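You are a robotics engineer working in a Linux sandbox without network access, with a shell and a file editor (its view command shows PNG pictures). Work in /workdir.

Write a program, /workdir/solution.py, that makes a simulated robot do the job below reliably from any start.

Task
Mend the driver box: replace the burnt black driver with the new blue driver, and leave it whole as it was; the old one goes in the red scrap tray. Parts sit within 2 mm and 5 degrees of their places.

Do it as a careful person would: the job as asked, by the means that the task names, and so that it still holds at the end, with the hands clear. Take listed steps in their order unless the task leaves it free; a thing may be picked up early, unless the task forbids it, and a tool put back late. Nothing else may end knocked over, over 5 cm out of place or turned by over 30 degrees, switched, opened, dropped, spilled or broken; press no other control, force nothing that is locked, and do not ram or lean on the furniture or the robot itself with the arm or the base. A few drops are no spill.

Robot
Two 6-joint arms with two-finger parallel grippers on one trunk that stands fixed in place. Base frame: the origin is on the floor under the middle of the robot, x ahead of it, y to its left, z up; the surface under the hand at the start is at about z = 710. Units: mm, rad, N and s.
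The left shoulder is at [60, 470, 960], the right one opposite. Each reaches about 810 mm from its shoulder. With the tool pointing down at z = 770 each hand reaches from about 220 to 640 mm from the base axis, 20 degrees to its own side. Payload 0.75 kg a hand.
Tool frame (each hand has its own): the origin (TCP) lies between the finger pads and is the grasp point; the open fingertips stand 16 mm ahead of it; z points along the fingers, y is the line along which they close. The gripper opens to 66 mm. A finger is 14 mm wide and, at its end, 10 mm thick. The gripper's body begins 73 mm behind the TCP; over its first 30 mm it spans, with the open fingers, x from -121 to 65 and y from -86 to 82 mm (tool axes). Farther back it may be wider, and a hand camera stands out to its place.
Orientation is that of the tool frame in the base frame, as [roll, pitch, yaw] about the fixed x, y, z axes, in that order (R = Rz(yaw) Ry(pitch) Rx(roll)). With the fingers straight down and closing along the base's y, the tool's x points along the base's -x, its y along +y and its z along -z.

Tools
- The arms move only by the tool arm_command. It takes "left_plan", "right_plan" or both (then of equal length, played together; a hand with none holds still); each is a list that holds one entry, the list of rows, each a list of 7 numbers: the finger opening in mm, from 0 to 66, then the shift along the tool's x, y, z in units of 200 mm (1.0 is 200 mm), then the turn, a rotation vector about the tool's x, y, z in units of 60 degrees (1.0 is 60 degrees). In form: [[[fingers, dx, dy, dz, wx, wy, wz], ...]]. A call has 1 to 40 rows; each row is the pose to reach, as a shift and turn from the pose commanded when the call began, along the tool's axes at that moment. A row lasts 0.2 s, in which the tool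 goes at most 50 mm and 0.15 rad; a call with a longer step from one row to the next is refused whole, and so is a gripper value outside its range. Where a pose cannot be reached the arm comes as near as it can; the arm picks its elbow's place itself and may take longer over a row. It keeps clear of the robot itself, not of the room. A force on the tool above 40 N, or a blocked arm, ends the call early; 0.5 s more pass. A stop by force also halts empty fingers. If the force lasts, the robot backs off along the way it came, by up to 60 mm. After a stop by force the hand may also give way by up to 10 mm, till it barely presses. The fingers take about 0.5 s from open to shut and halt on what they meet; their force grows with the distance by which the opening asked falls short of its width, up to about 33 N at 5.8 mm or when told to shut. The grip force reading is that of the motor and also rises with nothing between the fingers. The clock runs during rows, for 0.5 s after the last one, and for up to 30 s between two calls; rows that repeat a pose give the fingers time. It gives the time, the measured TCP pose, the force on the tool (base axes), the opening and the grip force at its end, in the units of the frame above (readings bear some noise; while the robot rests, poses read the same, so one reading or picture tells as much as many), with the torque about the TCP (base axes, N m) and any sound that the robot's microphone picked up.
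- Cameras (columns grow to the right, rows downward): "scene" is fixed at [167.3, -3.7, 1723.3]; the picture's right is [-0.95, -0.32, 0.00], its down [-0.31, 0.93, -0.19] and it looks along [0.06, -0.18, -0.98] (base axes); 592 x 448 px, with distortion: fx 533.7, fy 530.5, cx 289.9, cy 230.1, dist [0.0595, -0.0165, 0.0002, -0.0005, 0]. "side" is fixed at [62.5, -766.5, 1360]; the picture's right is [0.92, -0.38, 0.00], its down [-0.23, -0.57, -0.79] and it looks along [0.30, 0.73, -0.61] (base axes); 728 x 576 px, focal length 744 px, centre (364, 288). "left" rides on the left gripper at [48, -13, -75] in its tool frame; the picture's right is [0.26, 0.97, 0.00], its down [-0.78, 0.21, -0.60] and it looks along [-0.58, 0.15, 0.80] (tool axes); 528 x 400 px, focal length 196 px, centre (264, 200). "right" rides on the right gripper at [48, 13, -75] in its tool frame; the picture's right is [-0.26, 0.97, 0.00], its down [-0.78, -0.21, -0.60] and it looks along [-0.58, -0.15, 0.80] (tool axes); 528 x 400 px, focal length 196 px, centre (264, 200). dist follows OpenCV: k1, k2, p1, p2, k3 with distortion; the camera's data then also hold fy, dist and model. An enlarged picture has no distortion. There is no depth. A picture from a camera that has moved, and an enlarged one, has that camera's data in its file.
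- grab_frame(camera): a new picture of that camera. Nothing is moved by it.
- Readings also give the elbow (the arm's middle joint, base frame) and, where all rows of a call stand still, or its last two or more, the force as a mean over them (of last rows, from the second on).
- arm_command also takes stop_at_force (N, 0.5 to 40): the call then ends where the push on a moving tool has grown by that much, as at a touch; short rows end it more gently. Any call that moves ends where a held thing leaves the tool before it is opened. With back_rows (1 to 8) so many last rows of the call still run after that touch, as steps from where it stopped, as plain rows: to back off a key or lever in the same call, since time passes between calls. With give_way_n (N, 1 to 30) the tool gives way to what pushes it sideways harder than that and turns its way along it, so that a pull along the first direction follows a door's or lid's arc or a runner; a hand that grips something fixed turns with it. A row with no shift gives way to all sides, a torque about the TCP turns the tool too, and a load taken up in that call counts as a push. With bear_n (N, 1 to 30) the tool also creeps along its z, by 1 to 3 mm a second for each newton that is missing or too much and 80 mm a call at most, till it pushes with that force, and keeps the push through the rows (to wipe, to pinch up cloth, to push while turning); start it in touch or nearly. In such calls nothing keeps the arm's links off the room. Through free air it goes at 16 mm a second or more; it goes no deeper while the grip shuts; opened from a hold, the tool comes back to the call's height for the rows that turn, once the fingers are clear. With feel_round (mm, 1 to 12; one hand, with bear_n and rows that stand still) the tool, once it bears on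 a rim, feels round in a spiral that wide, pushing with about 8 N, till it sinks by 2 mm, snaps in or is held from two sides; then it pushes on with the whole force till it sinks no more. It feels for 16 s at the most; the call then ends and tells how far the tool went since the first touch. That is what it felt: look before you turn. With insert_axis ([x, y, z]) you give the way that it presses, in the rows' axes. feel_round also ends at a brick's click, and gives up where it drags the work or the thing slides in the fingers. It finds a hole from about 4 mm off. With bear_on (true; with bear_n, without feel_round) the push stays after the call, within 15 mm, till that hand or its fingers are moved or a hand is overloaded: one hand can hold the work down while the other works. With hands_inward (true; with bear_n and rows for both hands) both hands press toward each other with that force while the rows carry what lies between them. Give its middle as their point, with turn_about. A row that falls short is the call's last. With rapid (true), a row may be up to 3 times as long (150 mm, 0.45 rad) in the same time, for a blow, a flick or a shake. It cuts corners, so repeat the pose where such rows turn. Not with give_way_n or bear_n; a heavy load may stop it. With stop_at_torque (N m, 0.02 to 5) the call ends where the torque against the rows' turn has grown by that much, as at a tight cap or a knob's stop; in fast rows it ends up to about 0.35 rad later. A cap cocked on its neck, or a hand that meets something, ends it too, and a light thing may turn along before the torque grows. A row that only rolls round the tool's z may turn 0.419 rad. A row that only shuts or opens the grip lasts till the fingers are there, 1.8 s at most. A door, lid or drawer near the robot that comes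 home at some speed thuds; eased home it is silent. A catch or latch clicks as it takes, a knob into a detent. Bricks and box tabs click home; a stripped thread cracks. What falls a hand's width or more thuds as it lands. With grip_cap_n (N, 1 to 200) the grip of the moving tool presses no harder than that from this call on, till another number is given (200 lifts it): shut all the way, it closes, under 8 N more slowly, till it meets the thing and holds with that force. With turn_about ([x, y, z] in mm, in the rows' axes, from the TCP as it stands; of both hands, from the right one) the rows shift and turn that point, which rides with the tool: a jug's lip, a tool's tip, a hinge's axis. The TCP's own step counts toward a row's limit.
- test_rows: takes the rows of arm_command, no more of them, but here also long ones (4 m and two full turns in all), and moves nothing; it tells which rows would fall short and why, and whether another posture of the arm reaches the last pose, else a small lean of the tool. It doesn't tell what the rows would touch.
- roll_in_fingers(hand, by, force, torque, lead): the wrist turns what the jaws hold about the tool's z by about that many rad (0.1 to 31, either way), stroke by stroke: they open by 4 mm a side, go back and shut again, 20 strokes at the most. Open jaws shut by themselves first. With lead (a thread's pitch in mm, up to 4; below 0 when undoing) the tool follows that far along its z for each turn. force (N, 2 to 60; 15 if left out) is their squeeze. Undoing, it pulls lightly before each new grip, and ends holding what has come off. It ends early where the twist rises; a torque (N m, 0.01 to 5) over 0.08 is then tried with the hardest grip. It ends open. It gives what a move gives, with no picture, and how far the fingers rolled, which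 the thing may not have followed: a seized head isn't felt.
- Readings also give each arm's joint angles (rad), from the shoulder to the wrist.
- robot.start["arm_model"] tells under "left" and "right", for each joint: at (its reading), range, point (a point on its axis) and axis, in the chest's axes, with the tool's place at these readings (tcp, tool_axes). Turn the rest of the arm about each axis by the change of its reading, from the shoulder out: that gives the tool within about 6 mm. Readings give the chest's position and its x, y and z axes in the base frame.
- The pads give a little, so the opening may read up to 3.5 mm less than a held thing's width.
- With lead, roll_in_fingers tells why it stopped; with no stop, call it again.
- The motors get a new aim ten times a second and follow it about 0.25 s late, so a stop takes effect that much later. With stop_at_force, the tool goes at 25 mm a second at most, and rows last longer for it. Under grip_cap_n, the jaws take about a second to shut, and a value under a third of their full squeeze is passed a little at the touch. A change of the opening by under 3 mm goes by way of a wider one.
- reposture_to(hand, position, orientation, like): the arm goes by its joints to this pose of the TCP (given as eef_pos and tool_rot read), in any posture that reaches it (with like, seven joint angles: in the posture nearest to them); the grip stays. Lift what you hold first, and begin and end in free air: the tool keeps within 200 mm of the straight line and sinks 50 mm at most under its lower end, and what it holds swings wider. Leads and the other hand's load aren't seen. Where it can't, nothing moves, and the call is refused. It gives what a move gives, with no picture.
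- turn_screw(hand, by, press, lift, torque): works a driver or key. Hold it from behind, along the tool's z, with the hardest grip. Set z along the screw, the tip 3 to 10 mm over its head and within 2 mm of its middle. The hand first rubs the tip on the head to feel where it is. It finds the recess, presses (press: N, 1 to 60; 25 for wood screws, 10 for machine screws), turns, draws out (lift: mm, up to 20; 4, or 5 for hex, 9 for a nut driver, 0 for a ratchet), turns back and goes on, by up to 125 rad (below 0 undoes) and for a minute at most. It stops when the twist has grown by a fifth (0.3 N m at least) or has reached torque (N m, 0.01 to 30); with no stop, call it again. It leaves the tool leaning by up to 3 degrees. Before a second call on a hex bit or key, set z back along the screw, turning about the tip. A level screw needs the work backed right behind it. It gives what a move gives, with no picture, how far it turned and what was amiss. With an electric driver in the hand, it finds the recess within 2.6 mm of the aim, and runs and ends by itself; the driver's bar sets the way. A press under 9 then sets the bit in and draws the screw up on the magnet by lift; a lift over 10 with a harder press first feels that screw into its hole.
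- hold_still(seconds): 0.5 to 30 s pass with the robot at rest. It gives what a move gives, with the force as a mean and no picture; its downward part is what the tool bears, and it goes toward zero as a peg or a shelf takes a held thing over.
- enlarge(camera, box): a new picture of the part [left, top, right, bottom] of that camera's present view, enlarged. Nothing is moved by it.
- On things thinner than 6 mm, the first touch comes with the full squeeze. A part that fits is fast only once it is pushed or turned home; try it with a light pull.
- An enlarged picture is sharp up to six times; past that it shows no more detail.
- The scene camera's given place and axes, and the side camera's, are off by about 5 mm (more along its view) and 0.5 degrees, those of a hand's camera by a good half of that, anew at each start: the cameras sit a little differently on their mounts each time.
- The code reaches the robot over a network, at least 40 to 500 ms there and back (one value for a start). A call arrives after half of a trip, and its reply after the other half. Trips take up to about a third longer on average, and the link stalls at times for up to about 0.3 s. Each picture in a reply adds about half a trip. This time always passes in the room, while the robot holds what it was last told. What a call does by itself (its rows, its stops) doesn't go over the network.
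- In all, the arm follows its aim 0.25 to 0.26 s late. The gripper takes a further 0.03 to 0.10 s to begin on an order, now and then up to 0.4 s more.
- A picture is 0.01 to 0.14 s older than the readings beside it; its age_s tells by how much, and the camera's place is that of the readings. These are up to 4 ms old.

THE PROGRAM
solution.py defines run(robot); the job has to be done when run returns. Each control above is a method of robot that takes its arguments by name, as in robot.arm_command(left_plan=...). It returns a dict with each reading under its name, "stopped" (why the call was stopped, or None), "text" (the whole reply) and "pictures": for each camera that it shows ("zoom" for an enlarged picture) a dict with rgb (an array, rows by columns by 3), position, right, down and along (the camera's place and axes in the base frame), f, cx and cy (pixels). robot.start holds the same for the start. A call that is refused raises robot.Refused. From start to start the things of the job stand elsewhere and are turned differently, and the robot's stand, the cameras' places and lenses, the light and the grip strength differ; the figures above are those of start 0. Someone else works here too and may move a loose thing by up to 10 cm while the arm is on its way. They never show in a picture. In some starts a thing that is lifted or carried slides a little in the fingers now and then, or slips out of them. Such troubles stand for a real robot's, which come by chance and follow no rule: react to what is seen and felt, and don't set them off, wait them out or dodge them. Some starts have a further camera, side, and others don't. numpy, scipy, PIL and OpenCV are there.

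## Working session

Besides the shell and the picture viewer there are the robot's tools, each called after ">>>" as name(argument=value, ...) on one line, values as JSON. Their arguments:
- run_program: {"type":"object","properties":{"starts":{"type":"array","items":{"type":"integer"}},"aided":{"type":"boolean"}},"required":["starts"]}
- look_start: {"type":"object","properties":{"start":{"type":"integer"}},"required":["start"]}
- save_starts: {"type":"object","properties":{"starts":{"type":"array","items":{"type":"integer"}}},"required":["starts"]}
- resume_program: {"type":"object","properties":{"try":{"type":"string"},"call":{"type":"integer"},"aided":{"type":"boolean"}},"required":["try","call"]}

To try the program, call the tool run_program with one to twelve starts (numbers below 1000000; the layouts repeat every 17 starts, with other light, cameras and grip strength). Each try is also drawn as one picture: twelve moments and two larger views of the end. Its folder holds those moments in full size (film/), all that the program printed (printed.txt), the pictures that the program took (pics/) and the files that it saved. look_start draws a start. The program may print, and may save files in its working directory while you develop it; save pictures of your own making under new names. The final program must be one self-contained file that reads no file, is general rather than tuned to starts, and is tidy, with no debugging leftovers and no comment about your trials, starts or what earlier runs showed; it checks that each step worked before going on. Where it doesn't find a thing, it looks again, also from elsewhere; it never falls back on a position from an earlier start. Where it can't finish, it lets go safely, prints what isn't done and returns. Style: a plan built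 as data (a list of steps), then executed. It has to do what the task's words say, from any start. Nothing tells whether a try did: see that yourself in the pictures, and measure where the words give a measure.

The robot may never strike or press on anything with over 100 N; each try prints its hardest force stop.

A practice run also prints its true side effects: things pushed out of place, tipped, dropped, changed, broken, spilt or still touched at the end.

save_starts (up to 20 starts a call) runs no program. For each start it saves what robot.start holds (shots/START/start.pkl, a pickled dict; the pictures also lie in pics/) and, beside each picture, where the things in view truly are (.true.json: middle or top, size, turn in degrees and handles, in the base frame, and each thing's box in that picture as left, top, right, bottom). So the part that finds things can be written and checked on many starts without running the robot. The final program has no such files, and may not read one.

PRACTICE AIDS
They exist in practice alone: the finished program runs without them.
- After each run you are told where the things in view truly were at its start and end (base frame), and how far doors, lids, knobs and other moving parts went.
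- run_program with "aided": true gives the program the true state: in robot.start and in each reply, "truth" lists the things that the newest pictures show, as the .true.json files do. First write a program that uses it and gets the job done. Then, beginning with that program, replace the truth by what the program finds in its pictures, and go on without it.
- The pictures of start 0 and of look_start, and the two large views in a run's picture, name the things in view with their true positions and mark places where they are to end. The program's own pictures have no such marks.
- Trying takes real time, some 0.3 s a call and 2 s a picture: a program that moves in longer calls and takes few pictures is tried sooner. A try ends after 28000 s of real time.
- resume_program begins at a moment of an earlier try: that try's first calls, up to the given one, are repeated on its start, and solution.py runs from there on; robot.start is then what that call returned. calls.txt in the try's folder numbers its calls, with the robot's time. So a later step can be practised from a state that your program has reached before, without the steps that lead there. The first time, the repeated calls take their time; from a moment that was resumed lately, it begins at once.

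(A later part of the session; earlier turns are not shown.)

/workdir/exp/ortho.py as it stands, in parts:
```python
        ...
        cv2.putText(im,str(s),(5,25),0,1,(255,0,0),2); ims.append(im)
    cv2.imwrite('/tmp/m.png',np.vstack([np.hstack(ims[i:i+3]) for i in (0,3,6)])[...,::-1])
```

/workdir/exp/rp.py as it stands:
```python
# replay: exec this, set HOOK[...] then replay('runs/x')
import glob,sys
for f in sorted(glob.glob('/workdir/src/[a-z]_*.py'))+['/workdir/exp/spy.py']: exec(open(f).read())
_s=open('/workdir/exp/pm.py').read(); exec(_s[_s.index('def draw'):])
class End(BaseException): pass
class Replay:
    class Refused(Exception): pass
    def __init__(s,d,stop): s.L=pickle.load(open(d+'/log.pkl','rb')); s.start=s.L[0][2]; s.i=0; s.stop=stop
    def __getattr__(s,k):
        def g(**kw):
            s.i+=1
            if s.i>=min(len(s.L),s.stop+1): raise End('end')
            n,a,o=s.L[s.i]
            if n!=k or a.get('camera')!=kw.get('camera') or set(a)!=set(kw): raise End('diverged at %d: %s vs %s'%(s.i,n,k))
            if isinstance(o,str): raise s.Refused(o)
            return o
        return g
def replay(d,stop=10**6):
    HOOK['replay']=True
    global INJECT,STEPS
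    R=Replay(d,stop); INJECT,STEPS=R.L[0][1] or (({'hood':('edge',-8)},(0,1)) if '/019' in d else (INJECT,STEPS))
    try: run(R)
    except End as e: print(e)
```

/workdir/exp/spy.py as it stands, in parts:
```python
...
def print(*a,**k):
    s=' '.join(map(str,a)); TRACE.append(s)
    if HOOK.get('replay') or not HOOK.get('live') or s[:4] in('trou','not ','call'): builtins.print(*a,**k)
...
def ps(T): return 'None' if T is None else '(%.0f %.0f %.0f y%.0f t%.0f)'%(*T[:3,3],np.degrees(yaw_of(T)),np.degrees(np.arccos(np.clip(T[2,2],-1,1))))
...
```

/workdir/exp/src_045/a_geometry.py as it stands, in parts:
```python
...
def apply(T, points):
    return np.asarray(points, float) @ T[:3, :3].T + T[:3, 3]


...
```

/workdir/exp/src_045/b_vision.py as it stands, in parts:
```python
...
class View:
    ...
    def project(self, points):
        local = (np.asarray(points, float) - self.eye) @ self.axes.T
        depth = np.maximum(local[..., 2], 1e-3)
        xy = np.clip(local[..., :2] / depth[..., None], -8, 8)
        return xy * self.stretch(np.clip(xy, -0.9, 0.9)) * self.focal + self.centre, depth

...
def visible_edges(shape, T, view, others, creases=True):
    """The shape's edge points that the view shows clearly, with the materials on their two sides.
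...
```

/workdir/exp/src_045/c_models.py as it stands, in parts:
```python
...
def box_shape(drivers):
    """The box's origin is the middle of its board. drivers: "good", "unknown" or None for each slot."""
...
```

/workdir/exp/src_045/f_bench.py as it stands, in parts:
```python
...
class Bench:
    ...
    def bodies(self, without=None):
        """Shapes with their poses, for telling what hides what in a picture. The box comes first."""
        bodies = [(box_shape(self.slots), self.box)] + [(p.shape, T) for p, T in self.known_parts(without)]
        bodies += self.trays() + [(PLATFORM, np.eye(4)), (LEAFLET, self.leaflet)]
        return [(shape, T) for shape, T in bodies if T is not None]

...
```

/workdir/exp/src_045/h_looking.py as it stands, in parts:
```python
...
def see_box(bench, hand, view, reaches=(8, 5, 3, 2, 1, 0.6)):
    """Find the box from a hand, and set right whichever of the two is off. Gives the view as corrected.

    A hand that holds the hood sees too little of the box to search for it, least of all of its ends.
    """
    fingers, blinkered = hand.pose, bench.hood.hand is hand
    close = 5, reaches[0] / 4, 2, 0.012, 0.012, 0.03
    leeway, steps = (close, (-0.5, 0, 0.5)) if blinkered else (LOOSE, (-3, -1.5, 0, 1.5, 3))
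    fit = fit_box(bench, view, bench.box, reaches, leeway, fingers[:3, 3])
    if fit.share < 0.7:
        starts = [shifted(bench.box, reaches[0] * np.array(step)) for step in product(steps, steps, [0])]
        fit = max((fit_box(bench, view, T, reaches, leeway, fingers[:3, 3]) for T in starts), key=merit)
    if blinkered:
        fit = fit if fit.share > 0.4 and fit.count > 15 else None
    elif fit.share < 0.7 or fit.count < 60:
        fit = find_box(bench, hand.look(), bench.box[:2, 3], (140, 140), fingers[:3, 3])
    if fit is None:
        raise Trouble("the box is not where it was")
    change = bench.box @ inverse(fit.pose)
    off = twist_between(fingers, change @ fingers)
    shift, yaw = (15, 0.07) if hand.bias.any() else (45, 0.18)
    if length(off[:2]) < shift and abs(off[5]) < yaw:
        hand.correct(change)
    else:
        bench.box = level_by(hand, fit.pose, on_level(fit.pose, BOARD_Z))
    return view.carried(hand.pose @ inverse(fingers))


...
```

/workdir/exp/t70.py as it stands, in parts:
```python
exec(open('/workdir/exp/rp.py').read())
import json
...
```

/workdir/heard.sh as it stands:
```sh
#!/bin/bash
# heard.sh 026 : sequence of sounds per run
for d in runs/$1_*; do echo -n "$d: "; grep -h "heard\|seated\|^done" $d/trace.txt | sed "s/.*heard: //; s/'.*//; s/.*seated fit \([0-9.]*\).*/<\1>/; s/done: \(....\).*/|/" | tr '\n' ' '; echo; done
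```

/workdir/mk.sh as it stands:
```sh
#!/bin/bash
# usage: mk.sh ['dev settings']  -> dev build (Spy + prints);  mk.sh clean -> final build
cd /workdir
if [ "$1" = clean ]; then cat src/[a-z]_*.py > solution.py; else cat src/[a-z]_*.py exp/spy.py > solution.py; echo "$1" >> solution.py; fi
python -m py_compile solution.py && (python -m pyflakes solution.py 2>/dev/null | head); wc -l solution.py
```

>>> run_program(starts=[260,261,262,263,264,265,266,267,268,269,270,271])

```text
start 260: the program ran to its end; ended at 298 s after 126 calls; force stops 0; side effects: none; picture: runs/046_start260/film.png
truly, at the start (base frame, mm): blue driver middle [405.0, -3.0, 768.0], turned -90.0 degrees; blue driver middle [405.0, -41.0, 768.0], turned -90.0 degrees; blue driver middle [448.0, 95.0, 722.0], turned 3.0 degrees; blue driver middle [405.0, -117.0, 768.0], turned -90.0 degrees; white slotted hood middle [405.0, -60.0, 770.0], turned -90.0 degrees; burnt black driver middle [405.0, -79.0, 768.0], turned -90.0 degrees; red scrap tray top [355.0, -260.0, 714.0], turned -90.0 degrees; red scrap tray middle [355.0, -260.0, 722.0], turned -90.0 degrees; green spares tray middle [355.0, 130.0, 714.0], turned -90.0 degrees; stepper driver box middle [405.0, -60.0, 736.0], turned -90.0 degrees; leaflet middle [710.0, -148.0, 843.0], turned -86.0 degrees
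truly, at the end (base frame, mm): blue driver middle [405.0, -3.0, 768.0], turned -90.0 degrees; blue driver middle [405.0, -41.0, 768.0], turned -90.0 degrees; blue driver middle [404.0, -79.0, 767.0], turned -90.0 degrees; blue driver middle [405.0, -117.0, 768.0], turned -90.0 degrees; white slotted hood middle [405.0, -60.0, 770.0], turned -90.0 degrees; burnt black driver middle [355.0, -252.0, 726.0], turned -90.0 degrees; red scrap tray top [355.0, -260.0, 714.0], turned -90.0 degrees; red scrap tray middle [355.0, -260.0, 722.0], turned -90.0 degrees; green spares tray middle [355.0, 130.0, 714.0], turned -90.0 degrees; stepper driver box middle [405.0, -60.0, 736.0], turned -90.0 degrees
calls 126 pics 43 robot time 298.1 real 532 cpu 76

start 261: the program ran to its end; ended at 401 s after 159 calls; force stops 0; side effects: none; picture: runs/046_start261/film.png
truly, at the start (base frame, mm): blue driver middle [455.0, 97.0, 768.0], turned -90.0 degrees; blue driver middle [455.0, 59.0, 768.0], turned -90.0 degrees; blue driver middle [548.0, 243.0, 718.0], turned 2.0 degrees; blue driver middle [455.0, -17.0, 768.0], turned -90.0 degrees; white slotted hood middle [455.0, 40.0, 770.0], turned -90.0 degrees; burnt black driver middle [455.0, 21.0, 768.0], turned -90.0 degrees; red scrap tray top [405.0, -160.0, 714.0], turned -90.0 degrees; green spares tray middle [479.0, 246.0, 714.0], turned -70.0 degrees; red scrap tray middle [405.0, -160.0, 722.0], turned -90.0 degrees; stepper driver box middle [455.0, 40.0, 736.0], turned -90.0 degrees
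truly, at the end (base frame, mm): blue driver middle [455.0, 97.0, 768.0], turned -90.0 degrees; blue driver middle [455.0, 59.0, 768.0], turned -90.0 degrees; blue driver middle [455.0, 21.0, 767.0], turned -90.0 degrees; blue driver middle [455.0, -17.0, 768.0], turned -90.0 degrees; white slotted hood middle [455.0, 40.0, 770.0], turned -90.0 degrees; burnt black driver middle [398.0, -160.0, 726.0], turned -122.0 degrees; red scrap tray top [405.0, -160.0, 714.0], turned -90.0 degrees; green spares tray middle [479.0, 246.0, 714.0], turned -70.0 degrees; red scrap tray middle [405.0, -160.0, 722.0], turned -90.0 degrees; stepper driver box middle [455.0, 40.0, 736.0], turned -90.0 degrees
calls 159 pics 51 robot time 401.3 real 666 cpu 103

start 262: the program ran to its end; ended at 284 s after 127 calls; force stops 0; side effects: none; picture: runs/046_start262/film.png
truly, at the start (base frame, mm): blue driver middle [405.0, -3.0, 768.0], turned -90.0 degrees; blue driver middle [405.0, -41.0, 768.0], turned -90.0 degrees; blue driver middle [491.0, -83.0, 722.0], turned 146.0 degrees; blue driver middle [405.0, -117.0, 768.0], turned -90.0 degrees; white slotted hood middle [405.0, -60.0, 770.0], turned -90.0 degrees; burnt black driver middle [405.0, -79.0, 768.0], turned -90.0 degrees; red scrap tray top [355.0, -260.0, 714.0], turned -90.0 degrees; stepper driver box middle [405.0, -60.0, 736.0], turned -90.0 degrees; green spares tray middle [355.0, 130.0, 714.0], turned -90.0 degrees; red scrap tray middle [355.0, -260.0, 722.0], turned -90.0 degrees; leaflet middle [631.0, -68.0, 843.0], turned -89.0 degrees
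truly, at the end (base frame, mm): blue driver middle [405.0, -3.0, 768.0], turned -90.0 degrees; blue driver middle [405.0, -41.0, 768.0], turned -90.0 degrees; blue driver middle [405.0, -79.0, 767.0], turned -90.0 degrees; blue driver middle [405.0, -117.0, 768.0], turned -90.0 degrees; white slotted hood middle [405.0, -60.0, 770.0], turned -90.0 degrees; burnt black driver middle [359.0, -258.0, 726.0], turned -89.0 degrees; red scrap tray top [355.0, -260.0, 714.0], turned -90.0 degrees; red scrap tray middle [355.0, -260.0, 722.0], turned -90.0 degrees; green spares tray middle [355.0, 130.0, 714.0], turned -90.0 degrees; stepper driver box middle [405.0, -60.0, 736.0], turned -90.0 degrees
calls 127 pics 46 robot time 284.1 real 560 cpu 62

start 263: the program ran to its end; ended at 226 s after 102 calls; force stops 0; side effects: none; picture: runs/046_start263/film.png
truly, at the start (base frame, mm): blue driver middle [455.0, -3.0, 768.0], turned -90.0 degrees; blue driver middle [455.0, -41.0, 768.0], turned -90.0 degrees; blue driver middle [563.0, -56.0, 722.0], turned -75.0 degrees; blue driver middle [455.0, -117.0, 768.0], turned -90.0 degrees; white slotted hood middle [455.0, -60.0, 770.0], turned -90.0 degrees; burnt black driver middle [455.0, -79.0, 768.0], turned -90.0 degrees; red scrap tray top [405.0, -260.0, 714.0], turned -90.0 degrees; red scrap tray middle [405.0, -260.0, 722.0], turned -90.0 degrees; green spares tray middle [405.0, 130.0, 714.0], turned -90.0 degrees; stepper driver box middle [455.0, -60.0, 736.0], turned -90.0 degrees
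truly, at the end (base frame, mm): blue driver middle [455.0, -3.0, 768.0], turned -90.0 degrees; blue driver middle [455.0, -41.0, 768.0], turned -90.0 degrees; blue driver middle [455.0, -79.0, 767.0], turned -90.0 degrees; blue driver middle [455.0, -117.0, 768.0], turned -90.0 degrees; white slotted hood middle [455.0, -60.0, 770.0], turned -90.0 degrees; burnt black driver middle [406.0, -256.0, 726.0], turned -121.0 degrees; red scrap tray top [405.0, -260.0, 714.0], turned -90.0 degrees; red scrap tray middle [405.0, -260.0, 722.0], turned -90.0 degrees; green spares tray middle [405.0, 130.0, 714.0], turned -90.0 degrees; stepper driver box middle [455.0, -60.0, 736.0], turned -90.0 degrees
calls 102 pics 38 robot time 226.0 real 472 cpu 50

start 264: the program ran to its end; ended at 328 s after 130 calls; force stops 0; side effects: none; picture: runs/046_start264/film.png
truly, at the start (base frame, mm): blue driver middle [455.0, -3.0, 768.0], turned -90.0 degrees; blue driver middle [455.0, -41.0, 768.0], turned -90.0 degrees; blue driver middle [496.0, 109.0, 726.0], turned -106.0 degrees; blue driver middle [455.0, -117.0, 768.0], turned -90.0 degrees; white slotted hood middle [455.0, -60.0, 770.0], turned -90.0 degrees; burnt black driver middle [455.0, -79.0, 768.0], turned -90.0 degrees; red scrap tray top [405.0, -260.0, 714.0], turned -90.0 degrees; red scrap tray middle [405.0, -260.0, 722.0], turned -90.0 degrees; stepper driver box middle [455.0, -60.0, 736.0], turned -90.0 degrees; green spares tray middle [477.0, 137.0, 714.0], turned -84.0 degrees; leaflet middle [710.0, -7.0, 843.0], turned -72.0 degrees
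truly, at the end (base frame, mm): blue driver middle [455.0, -3.0, 768.0], turned -90.0 degrees; blue driver middle [455.0, -41.0, 768.0], turned -90.0 degrees; blue driver middle [455.0, -79.0, 767.0], turned -90.0 degrees; blue driver middle [455.0, -117.0, 768.0], turned -90.0 degrees; white slotted hood middle [455.0, -60.0, 770.0], turned -90.0 degrees; burnt black driver middle [400.0, -262.0, 726.0], turned -91.0 degrees; red scrap tray top [405.0, -260.0, 714.0], turned -90.0 degrees; red scrap tray middle [405.0, -260.0, 722.0], turned -90.0 degrees; green spares tray middle [477.0, 137.0, 714.0], turned -84.0 degrees; stepper driver box middle [455.0, -60.0, 736.0], turned -90.0 degrees
calls 130 pics 47 robot time 328.1 real 591 cpu 73

start 265: the program ran to its end; ended at 261 s after 109 calls; force stops 0; side effects: none; picture: runs/046_start265/film.png
truly, at the start (base frame, mm): blue driver middle [405.0, 147.0, 768.0], turned -90.0 degrees; blue driver middle [405.0, 109.0, 768.0], turned -90.0 degrees; blue driver middle [504.0, 247.0, 722.0], turned 32.0 degrees; blue driver middle [405.0, 33.0, 768.0], turned -90.0 degrees; white slotted hood middle [405.0, 90.0, 770.0], turned -90.0 degrees; burnt black driver middle [405.0, 71.0, 768.0], turned -90.0 degrees; red scrap tray top [355.0, -110.0, 714.0], turned -90.0 degrees; red scrap tray middle [355.0, -110.0, 722.0], turned -90.0 degrees; green spares tray middle [355.0, 280.0, 714.0], turned -90.0 degrees; stepper driver box middle [405.0, 90.0, 736.0], turned -90.0 degrees
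truly, at the end (base frame, mm): blue driver middle [405.0, 147.0, 768.0], turned -90.0 degrees; blue driver middle [405.0, 109.0, 768.0], turned -90.0 degrees; blue driver middle [405.0, 71.0, 767.0], turned -90.0 degrees; blue driver middle [405.0, 33.0, 768.0], turned -90.0 degrees; white slotted hood middle [405.0, 90.0, 770.0], turned -90.0 degrees; burnt black driver middle [357.0, -112.0, 726.0], turned -151.0 degrees; red scrap tray top [355.0, -110.0, 714.0], turned -90.0 degrees; green spares tray middle [355.0, 280.0, 714.0], turned -90.0 degrees; red scrap tray middle [355.0, -110.0, 722.0], turned -90.0 degrees; stepper driver box middle [405.0, 90.0, 736.0], turned -90.0 degrees
calls 109 pics 40 robot time 261.3 real 465 cpu 51

start 266: the program ran to its end; ended at 356 s after 158 calls; force stops 0; side effects: none; picture: runs/046_start266/film.png
truly, at the start (base frame, mm): blue driver middle [455.0, 47.0, 768.0], turned -90.0 degrees; blue driver middle [455.0, 9.0, 768.0], turned -90.0 degrees; blue driver middle [497.0, -148.0, 722.0], turned 172.0 degrees; blue driver middle [455.0, -67.0, 768.0], turned -90.0 degrees; white slotted hood middle [455.0, -10.0, 770.0], turned -90.0 degrees; burnt black driver middle [455.0, -29.0, 768.0], turned -90.0 degrees; red scrap tray top [405.0, -210.0, 714.0], turned -90.0 degrees; stepper driver box middle [455.0, -10.0, 736.0], turned -90.0 degrees; green spares tray middle [405.0, 180.0, 714.0], turned -90.0 degrees; red scrap tray middle [405.0, -210.0, 722.0], turned -90.0 degrees
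truly, at the end (base frame, mm): blue driver middle [455.0, 47.0, 768.0], turned -90.0 degrees; blue driver middle [455.0, 9.0, 768.0], turned -90.0 degrees; blue driver middle [455.0, -29.0, 767.0], turned -90.0 degrees; blue driver middle [455.0, -67.0, 768.0], turned -90.0 degrees; white slotted hood middle [455.0, -10.0, 770.0], turned -90.0 degrees; burnt black driver middle [402.0, -209.0, 726.0], turned -121.0 degrees; red scrap tray top [405.0, -210.0, 714.0], turned -90.0 degrees; red scrap tray middle [405.0, -210.0, 722.0], turned -90.0 degrees; green spares tray middle [405.0, 180.0, 714.0], turned -90.0 degrees
trouble: the left arm stopped: stopped in row 1 (left hand): the held thing left the tool; the commanded pose is now the measured one
trouble: the hood slipped out of the fingers
trouble: the box is not where it was
calls 158 pics 61 robot time 356.1 real 701 cpu 95

start 267: the program ran to its end; ended at 319 s after 115 calls; force stops 0; side effects: none; picture: runs/046_start267/film.png
truly, at the start (base frame, mm): blue driver middle [355.0, 97.0, 768.0], turned -90.0 degrees; blue driver middle [355.0, 59.0, 768.0], turned -90.0 degrees; blue driver middle [455.0, 139.0, 722.0], turned -45.0 degrees; blue driver middle [355.0, -17.0, 768.0], turned -90.0 degrees; white slotted hood middle [355.0, 40.0, 770.0], turned -90.0 degrees; burnt black driver middle [355.0, 21.0, 768.0], turned -90.0 degrees; red scrap tray top [305.0, -160.0, 714.0], turned -90.0 degrees; green spares tray middle [305.0, 230.0, 714.0], turned -90.0 degrees; stepper driver box middle [355.0, 40.0, 736.0], turned -90.0 degrees; red scrap tray middle [305.0, -160.0, 722.0], turned -90.0 degrees; leaflet middle [629.0, -51.0, 843.0], turned -98.0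 degrees
truly, at the end (base frame, mm): blue driver middle [355.0, 97.0, 768.0], turned -90.0 degrees; blue driver middle [355.0, 59.0, 768.0], turned -90.0 degrees; blue driver middle [355.0, 21.0, 767.0], turned -90.0 degrees; blue driver middle [355.0, -17.0, 768.0], turned -90.0 degrees; white slotted hood middle [355.0, 40.0, 770.0], turned -90.0 degrees; burnt black driver middle [305.0, -156.0, 726.0], turned -120.0 degrees; red scrap tray top [305.0, -160.0, 714.0], turned -90.0 degrees; green spares tray middle [305.0, 230.0, 714.0], turned -90.0 degrees; red scrap tray middle [305.0, -160.0, 722.0], turned -90.0 degrees; stepper driver box middle [355.0, 40.0, 736.0], turned -90.0 degrees
calls 115 pics 41 robot time 319.0 real 556 cpu 52

start 268: the program ran to its end; ended at 298 s after 133 calls; force stops 0; side effects: none; picture: runs/046_start268/film.png
truly, at the start (base frame, mm): blue driver middle [455.0, -53.0, 768.0], turned -90.0 degrees; blue driver middle [455.0, -91.0, 768.0], turned -90.0 degrees; blue driver middle [555.0, 23.0, 722.0], turned 77.0 degrees; blue driver middle [455.0, -167.0, 768.0], turned -90.0 degrees; white slotted hood middle [455.0, -110.0, 770.0], turned -90.0 degrees; burnt black driver middle [455.0, -129.0, 768.0], turned -90.0 degrees; red scrap tray top [405.0, -310.0, 714.0], turned -90.0 degrees; red scrap tray middle [405.0, -310.0, 722.0], turned -90.0 degrees; green spares tray middle [405.0, 80.0, 714.0], turned -90.0 degrees; stepper driver box middle [455.0, -110.0, 736.0], turned -90.0 degrees; leaflet middle [774.0, -189.0, 843.0], turned -87.0 degrees
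truly, at the end (base frame, mm): blue driver middle [455.0, -53.0, 768.0], turned -90.0 degrees; blue driver middle [455.0, -91.0, 768.0], turned -90.0 degrees; blue driver middle [455.0, -129.0, 767.0], turned -90.0 degrees; blue driver middle [455.0, -167.0, 768.0], turned -90.0 degrees; white slotted hood middle [455.0, -110.0, 770.0], turned -90.0 degrees; burnt black driver middle [406.0, -304.0, 726.0], turned -84.0 degrees; red scrap tray top [405.0, -310.0, 714.0], turned -90.0 degrees; red scrap tray middle [405.0, -310.0, 722.0], turned -90.0 degrees; stepper driver box middle [455.0, -110.0, 736.0], turned -90.0 degrees; green spares tray middle [405.0, 80.0, 714.0], turned -90.0 degrees
calls 133 pics 46 robot time 297.7 real 567 cpu 52

start 269: the program ran to its end; ended at 358 s after 151 calls; force stops 0; side effects: none; picture: runs/046_start269/film.png
truly, at the start (base frame, mm): blue driver middle [405.0, -3.0, 768.0], turned -90.0 degrees; blue driver middle [405.0, -41.0, 768.0], turned -90.0 degrees; blue driver middle [463.0, 144.0, 722.0], turned -170.0 degrees; blue driver middle [405.0, -117.0, 768.0], turned -90.0 degrees; white slotted hood middle [405.0, -60.0, 770.0], turned -90.0 degrees; burnt black driver middle [405.0, -79.0, 768.0], turned -90.0 degrees; red scrap tray top [355.0, -260.0, 714.0], turned -90.0 degrees; red scrap tray middle [355.0, -260.0, 722.0], turned -90.0 degrees; green spares tray middle [355.0, 130.0, 714.0], turned -90.0 degrees; stepper driver box middle [405.0, -60.0, 736.0], turned -90.0 degrees; leaflet middle [658.0, -169.0, 843.0], turned -91.0 degrees
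truly, at the end (base frame, mm): blue driver middle [405.0, -3.0, 768.0], turned -90.0 degrees; blue driver middle [405.0, -41.0, 768.0], turned -90.0 degrees; blue driver middle [405.0, -79.0, 767.0], turned -90.0 degrees; blue driver middle [405.0, -117.0, 768.0], turned -90.0 degrees; white slotted hood middle [405.0, -60.0, 770.0], turned -90.0 degrees; burnt black driver middle [357.0, -260.0, 726.0], turned -90.0 degrees; red scrap tray top [355.0, -260.0, 714.0], turned -90.0 degrees; red scrap tray middle [355.0, -260.0, 722.0], turned -90.0 degrees; green spares tray middle [355.0, 130.0, 714.0], turned -90.0 degrees; stepper driver box middle [405.0, -60.0, 736.0], turned -90.0 degrees
calls 151 pics 52 robot time 357.5 real 582 cpu 63

start 270: the program ran to its end; ended at 272 s after 128 calls; force stops 0; side effects: none; picture: runs/046_start270/film.png
truly, at the start (base frame, mm): blue driver middle [355.0, -3.0, 768.0], turned -90.0 degrees; blue driver middle [355.0, -41.0, 768.0], turned -90.0 degrees; blue driver middle [460.0, 126.0, 722.0], turned -84.0 degrees; blue driver middle [355.0, -117.0, 768.0], turned -90.0 degrees; white slotted hood middle [355.0, -60.0, 770.0], turned -90.0 degrees; burnt black driver middle [355.0, -79.0, 768.0], turned -90.0 degrees; red scrap tray top [305.0, -260.0, 714.0], turned -90.0 degrees; green spares tray middle [305.0, 130.0, 714.0], turned -90.0 degrees; stepper driver box middle [355.0, -60.0, 736.0], turned -90.0 degrees; leaflet middle [607.0, 49.0, 843.0], turned -93.0 degrees; red scrap tray middle [305.0, -260.0, 722.0], turned -90.0 degrees
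truly, at the end (base frame, mm): blue driver middle [355.0, -3.0, 768.0], turned -90.0 degrees; blue driver middle [355.0, -41.0, 768.0], turned -90.0 degrees; blue driver middle [355.0, -79.0, 767.0], turned -90.0 degrees; blue driver middle [355.0, -117.0, 768.0], turned -90.0 degrees; white slotted hood middle [355.0, -60.0, 770.0], turned -90.0 degrees; burnt black driver middle [307.0, -262.0, 726.0], turned -91.0 degrees; red scrap tray top [305.0, -260.0, 714.0], turned -90.0 degrees; red scrap tray middle [305.0, -260.0, 722.0], turned -90.0 degrees; green spares tray middle [305.0, 130.0, 714.0], turned -90.0 degrees; stepper driver box middle [355.0, -60.0, 736.0], turned -90.0 degrees
calls 128 pics 44 robot time 271.6 real 503 cpu 59

start 271: the program ran to its end; ended at 233 s after 109 calls; force stops 0; side effects: none; picture: runs/046_start271/film.png
truly, at the start (base frame, mm): blue driver middle [305.0, -3.0, 768.0], turned -90.0 degrees; blue driver middle [305.0, -41.0, 768.0], turned -90.0 degrees; blue driver middle [338.0, 117.0, 722.0], turned -21.0 degrees; blue driver middle [305.0, -117.0, 768.0], turned -90.0 degrees; white slotted hood middle [305.0, -60.0, 770.0], turned -90.0 degrees; burnt black driver middle [305.0, -79.0, 768.0], turned -90.0 degrees; red scrap tray top [255.0, -260.0, 714.0], turned -90.0 degrees; leaflet middle [595.0, 7.0, 843.0], turned -87.0 degrees; green spares tray middle [255.0, 130.0, 714.0], turned -90.0 degrees; stepper driver box middle [305.0, -60.0, 736.0], turned -90.0 degrees; red scrap tray middle [255.0, -260.0, 722.0], turned -90.0 degrees
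truly, at the end (base frame, mm): blue driver middle [305.0, -3.0, 768.0], turned -90.0 degrees; blue driver middle [305.0, -41.0, 768.0], turned -90.0 degrees; blue driver middle [305.0, -79.0, 767.0], turned -90.0 degrees; blue driver middle [305.0, -117.0, 768.0], turned -90.0 degrees; white slotted hood middle [305.0, -60.0, 770.0], turned -90.0 degrees; burnt black driver middle [256.0, -257.0, 726.0], turned -91.0 degrees; red scrap tray top [255.0, -260.0, 714.0], turned -90.0 degrees; red scrap tray middle [255.0, -260.0, 722.0], turned -90.0 degrees; green spares tray middle [255.0, 130.0, 714.0], turned -90.0 degrees; stepper driver box middle [305.0, -60.0, 736.0], turned -90.0 degrees
calls 109 pics 39 robot time 233.1 real 427 cpu 39
```

```bash
cd /workdir; n=$(grep -n "box is not where" runs/046_start266/trace.txt | cut -d: -f1); awk -v n=$n 'NR>n-75 && NR<n+8' runs/046_start266/trace.txt | grep -v "box fit 0.[0-3]" | cut -c1-190 | awk '{k=$3" "$4; if(k=="box fit"){c++; if(c>3 && $5<0.55) next} else c=0; print}' | head -50; ./heard.sh 046 | cut -c1-200
```

```text
   29  69.3 hood fit 0.18 93 [11.2 0.7 0.1 | 2.4 -18.3 3.7]
   29  69.3 hood fit 0.21 128 [-1.3 2.0 0.7 | 4.2 -1.3 -2.5]
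   29  69.3 hood fit 0.21 114 [4.3 1.4 -1.3 | 0.4 -8.8 0.1]
   29  69.3 hood fit 0.26 121 [3.7 -2.1 -1.7 | -4.2 -2.9 4.7]
   29  69.3 hold False [0.0 0.0 -0.0 | 0.0 -0.0 0.0]
   29  69.3 carry hood left grasp (0 -5 33 y90 t155) firm True to (525 199 710 y180 t0) True
   [30] [] stopped in row 1 (left hand): the held thing left the tool; the commanded pose is now the measured one
trouble: the left arm stopped: stopped in row 1 (left hand): the held thing left the tool; the commanded pose is now the measured one
trouble: the hood slipped out of the fingers
   32  77.9 move l 1 (455 -6 822 y-90 t156) miss [-1.1 1.3 -2.2 | 0.2 0.2 -0.0] w 0.1 Fz 0.9
   34  81.1 move l 1 (454 -4 852 y-89 t156) miss [-3.9 4.8 -16.6 | 1.4 1.0 -0.2] w 8.3 Fz -3.1
   35  88.0 move l 28 (300 340 1020 y130 t155) miss [-1.0 3.0 -1.1 | 0.4 -0.9 -0.3] w 8.3 Fz 0.6
   36  88.0 pattern BOX_PATTERN [('0.48', '(455 -11 752 y-180 t0)'), ('-1.00', '(431 -35 752 y-180 t0)'), ('-1.00', '(431 -35 752 y-180 t0)')]
   36  88.0 box fit 0.48 179 [0.4 0.5 -6.1 | 0.2 -0.2 0.2]
   36  88.0 box fit 0.48 182 [0.4 0.5 -6.1 | 0.1 -0.1 0.1]
   36  88.0 box fit 0.61 262 [0.8 0.5 -6.6 | 0.3 0.5 0.2]
   36  88.0 box fit 0.61 262 [0.8 0.5 -6.6 | 0.3 0.5 0.1]
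   38  88.0 hood fit 0.36 188 [11.8 2.5 -28.8 | -3.0 -5.3 -0.8]
   38  88.0 pattern HOOD_PATTERN [('0.35', '(295 -460 710 y-48 t0)'), ('0.20', '(285 -400 710 y-180 t0)'), ('0.20', '(220 -460 710 y-90 t0)'), ('0.16', '(385 135 710 y-168 t0)')]
   39  88.0 hood_at (455 -10 752 y-180 t0) ['0.79 n424 (443 -6 756 y179 t1)']
   40  88.0 hood_at (295 -460 710 y-48 t0) ['0.16 n93 (274 -475 741 y129 t141)', '0.21 n99 (274 -466 749 y122 t121)', '0.16 n88 (270 -477 736 y130 t172)', '0.17 n65 (283 -452 755 y125 t156)'
   41  88.0 hood_at (285 -400 710 y-180 t0) ['0.09 n9 (265 -384 734 y156 t89)', '0.12 n29 (276 -413 745 y7 t114)', '0.15 n100 (285 -428 742 y-1 t168)', '0.15 n90 (284 -423 754 y-3 t147)', '0
   42  88.0 hood_at (455 -10 752 y-180 t0) ['0.98 n465 (448 -7 756 y179 t11)', '0.99 n416 (449 -7 757 y179 t12)', '0.54 n246 (475 -6 772 y177 t57)', '0.75 n405 (436 -6 821 y-1 t169)', '0.98 
   42  88.0 loose hood scene True (448 -7 759 y179 t11) []
   43  88.0 pattern BOX_PATTERN [('0.50', '(454 -12 752 y-180 t0)'), ('0.36', '(526 -12 752 y-6 t0)'), ('0.33', '(376 -12 752 y-180 t0)')]
   43  88.0 box fit 0.95 144 [0.3 0.7 1.1 | -0.1 -0.7 0.2]
   43  88.0 box fit 0.97 149 [-1.1 -0.1 0.8 | -0.0 -0.6 0.1]
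   43  88.0 box fit 0.97 149 [0.2 0.6 0.8 | -0.0 -0.6 0.2]
   43  88.0 box fit 0.95 144 [-1.0 -0.0 1.0 | -0.1 -0.7 0.1]
   43  88.0 table spots 161
   44 129.5 move l 23 (381 7 937 y165 t160) miss [-2.6 3.5 -13.5 | 1.4 1.0 -0.0] w 66.0 Fz -1.0
   45 129.5 box fit 0.48 11 [1.1 4.8 1.4 | 0.5 -0.2 0.7]
   45 129.5 box fit 0.41 11 [6.0 -3.8 -7.0 | -0.7 -0.5 0.6]
   45 129.5 box fit 0.42 5 [-1.3 -4.2 -7.1 | -0.5 0.4 0.1]
   46 129.5 pattern BOX_PATTERN [('0.36', '(460 -5 752 y6 t0)'), ('0.34', '(382 -11 752 y-180 t0)'), ('0.32', '(382 103 752 y-180 t0)')]
   46 129.5 box fit 0.64 7 [-3.2 3.1 -6.9 | 0.9 0.9 -1.1]
   46 129.5 box fit 0.50 6 [-0.9 6.9 -6.3 | 1.2 0.3 0.6]
trouble: the box is not where it was
   46 129.5 carry hood left grasp (0 -3 34 y90 t165) firm True to (524 199 710 y180 t0) True
   47 139.7 move l 10 (430 -3 851 y-94 t160) miss [2.2 -1.6 3.0 | -0.4 -0.7 -0.1] w 66.0 Fz 1.6
   48 139.7 hood fit 0.94 386 [0.9 2.3 -0.3 | 0.1 0.4 0.4]
   48 139.7 loose hood left True (448 -5 759 y179 t10) []
   49 142.0 move l 1 (438 -1 816 y-94 t160) miss [-3.1 1.7 -4.9 | 0.8 0.5 -0.2] w 66.0 Fz 1.0
   50 142.0 hood fit 0.97 502 [0.2 -0.4 0.4 | 0.0 -1.2 0.1]
   50 142.0 loose hood left True (449 -5 759 y180 t11) []
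runs/046_start260: | pop | | pop | snap <0.87> | snap | | 
runs/046_start261: | pop | | pop | snap <0.88> | snap | | 
runs/046_start262: | pop | | pop | snap <0.73> | snap | | 
runs/046_start263: | pop | | pop | snap <0.89> | snap | | 
runs/046_start264: | pop | | pop | snap <0.89> | snap | | 
runs/046_start265: | pop | | pop | snap <0.87> | snap | | 
runs/046_start266: | pop | | pop | snap <0.81> | snap | | 
runs/046_start267: | pop | | pop | snap <0.80> | snap | | 
runs/046_start268: | pop | | pop | snap <0.87> | snap | | 
runs/046_start269: | pop | | pop | snap <0.78> | snap | | 
runs/046_start270: | pop | | pop | snap <0.81> | snap | | 
runs/046_start271: | pop | | pop | snap <0.91> | snap | | 
```

```bash
cd /workdir && cat > exp/t71.py <<'E'
exec(open('/workdir/exp/rp.py').read())
import io,contextlib
keep={}
def h(n,o,b,v,T,*a,**k):
    if n==45 and not keep:
        keep.update(v=v,T=T,bodies=b.bodies(),slots=b.slots,leaf=b.leaflet)
HOOK['fit_box']=h
with contextlib.redirect_stdout(io.StringIO()): replay('runs/046_start266',45)
v,T=keep['v'],keep['T']; print(keep['slots'],ps(keep['leaf']),[ps(t) for s,t in keep['bodies']])
sh=box_shape(keep['slots'])
img=np.ascontiguousarray(cv2.resize(v.rgb,None,fx=2,fy=2).astype(np.uint8))
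for others,c,r in (([], (255,0,0),3),(keep['bodies'][1:],(0,255,0),2)):
    e=visible_edges(sh,T,v,others,True); print(len(e.index))
    for p in v.project(apply(T,sh.points[e.index]))[0]: cv2.circle(img,tuple(int(x) for x in 2*p),r,c,-1)
cv2.imwrite('/tmp/m.png',img[:500,:,::-1])
E
python exp/t71.py; grep -n "def box_shape" -A32 src/c_models.py
```

```text
('unknown', 'unknown', 'unknown', 'unknown') (655 10 710 y0 t0) ['(454 -11 752 y0 t0)', '(448 -7 759 y179 t11)', '(496 -148 710 y-97 t0)', '(405 -210 710 y-180 t0)', '(405 180 710 y-174 t0)', '(0 0 0 y0 t0)', '(655 10 710 y0 t0)']
137
12
34:def box_shape(drivers):
35-    """The box's origin is the middle of its board. drivers: "good", "unknown" or None for each slot."""
36-    blocks = [(-55, 55, -100, 100, -42, -1.6, METAL, False), (-49.8, 49.8, -94.6, 94.6, -1.6, 0, GREEN, True)]
37-    blocks += [(-20.2, 20.2, y - 2.35, y + 2.35, 0, 8.2, DARK, True) for y in (-78.8, 78.8)]
38-    for y, driver in zip(SLOTS, drivers):
39-        slot = [(-18.1, -12.95, -9.6, 9.6, 0, 0.05, YELLOW, True),
40-                (33.15, 43.05, -13, 3.9, 0, 8.75, WHITE, True),
41-                (34, 43, 8, 17, 0, 11.3, SCREEN, False)]
42-        slot += [(-11.5, 11.5, row - 2.3, row + 2.3, 0, 8.55, DARK, True) for row in (-6.35, 6.35)]
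43-        if driver == "unknown":
44-            slot.append((-12.5, 12.5, -9.5, 9.5, 8.6, SEAT_Z + DRIVER_HEIGHT, SCREEN, False))
45-        elif driver:
46-            slot += placed(driver_blocks(pins=False), 0, 0, SEAT_Z)
47-        blocks += placed(slot, 0, y, 0)
48-    return Shape(blocks)
49-
50-
51-def hood_blocks(slots=True):
52-    """The hood stands on its open side, with its slotted top up."""
53-    x, y, z = 21.6, 82.6, HOOD_HEIGHT - 2.4
54-    blocks = [(-24, 24, -85, 85, z, HOOD_HEIGHT, WHITE, True), (-x, x, -y, y, z - 0.03, z, SHADE, False)]
55-    for side in (-1, 1):
56-        blocks += [(*sorted((side * x, side * 24)), -85, 85, 0, z, WHITE, True),
57-                   (-x, x, *sorted((side * y, side * 85)), 0, z, WHITE, True),
58-                   (side * x - 0.03, side * x + 0.03, -y, y, 0.03, z, SHADE, False),
59-                   (-x, x, side * y - 0.03, side * y + 0.03, 0.03, z, SHADE, False)]
60-    return blocks + [(-15, 15, y - 2, y + 2, z - 0.06, HOOD_HEIGHT + 0.03, HOLE, slots) for y in range(-70, 71, 10)]
61-
62-
63-def finger_shape(opening, material=DARK):
64-    """The last 30 mm of both fingers, about the point between their pads."""
65-    hulls = []
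66-    for side in (-1, 1):
```

View /tmp/m.png

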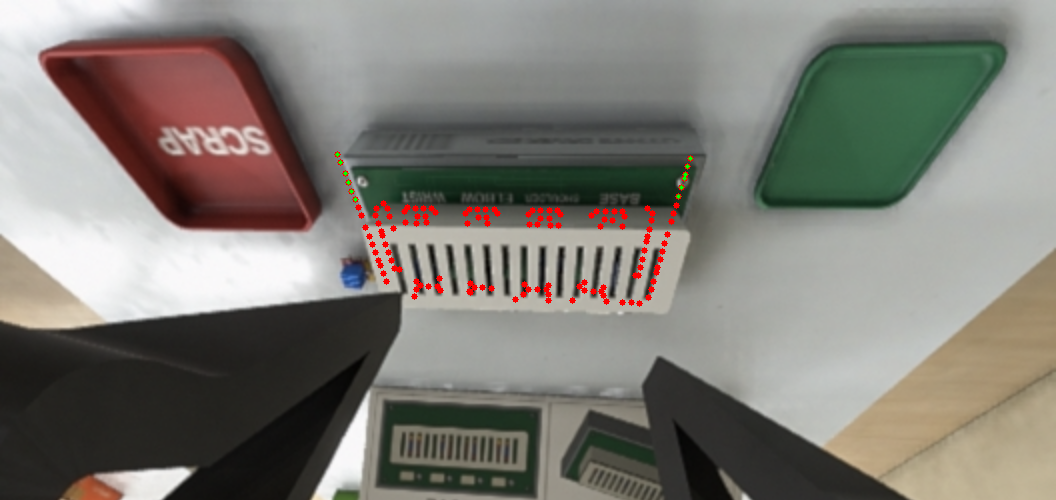

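```bash
cd /workdir && sed -i 's/raise Trouble("the box is not where it was")/raise Trouble("the box cannot be made out where it was")/' src/h_looking.py; ./mk.sh
```

```text
2273 solution.py
```

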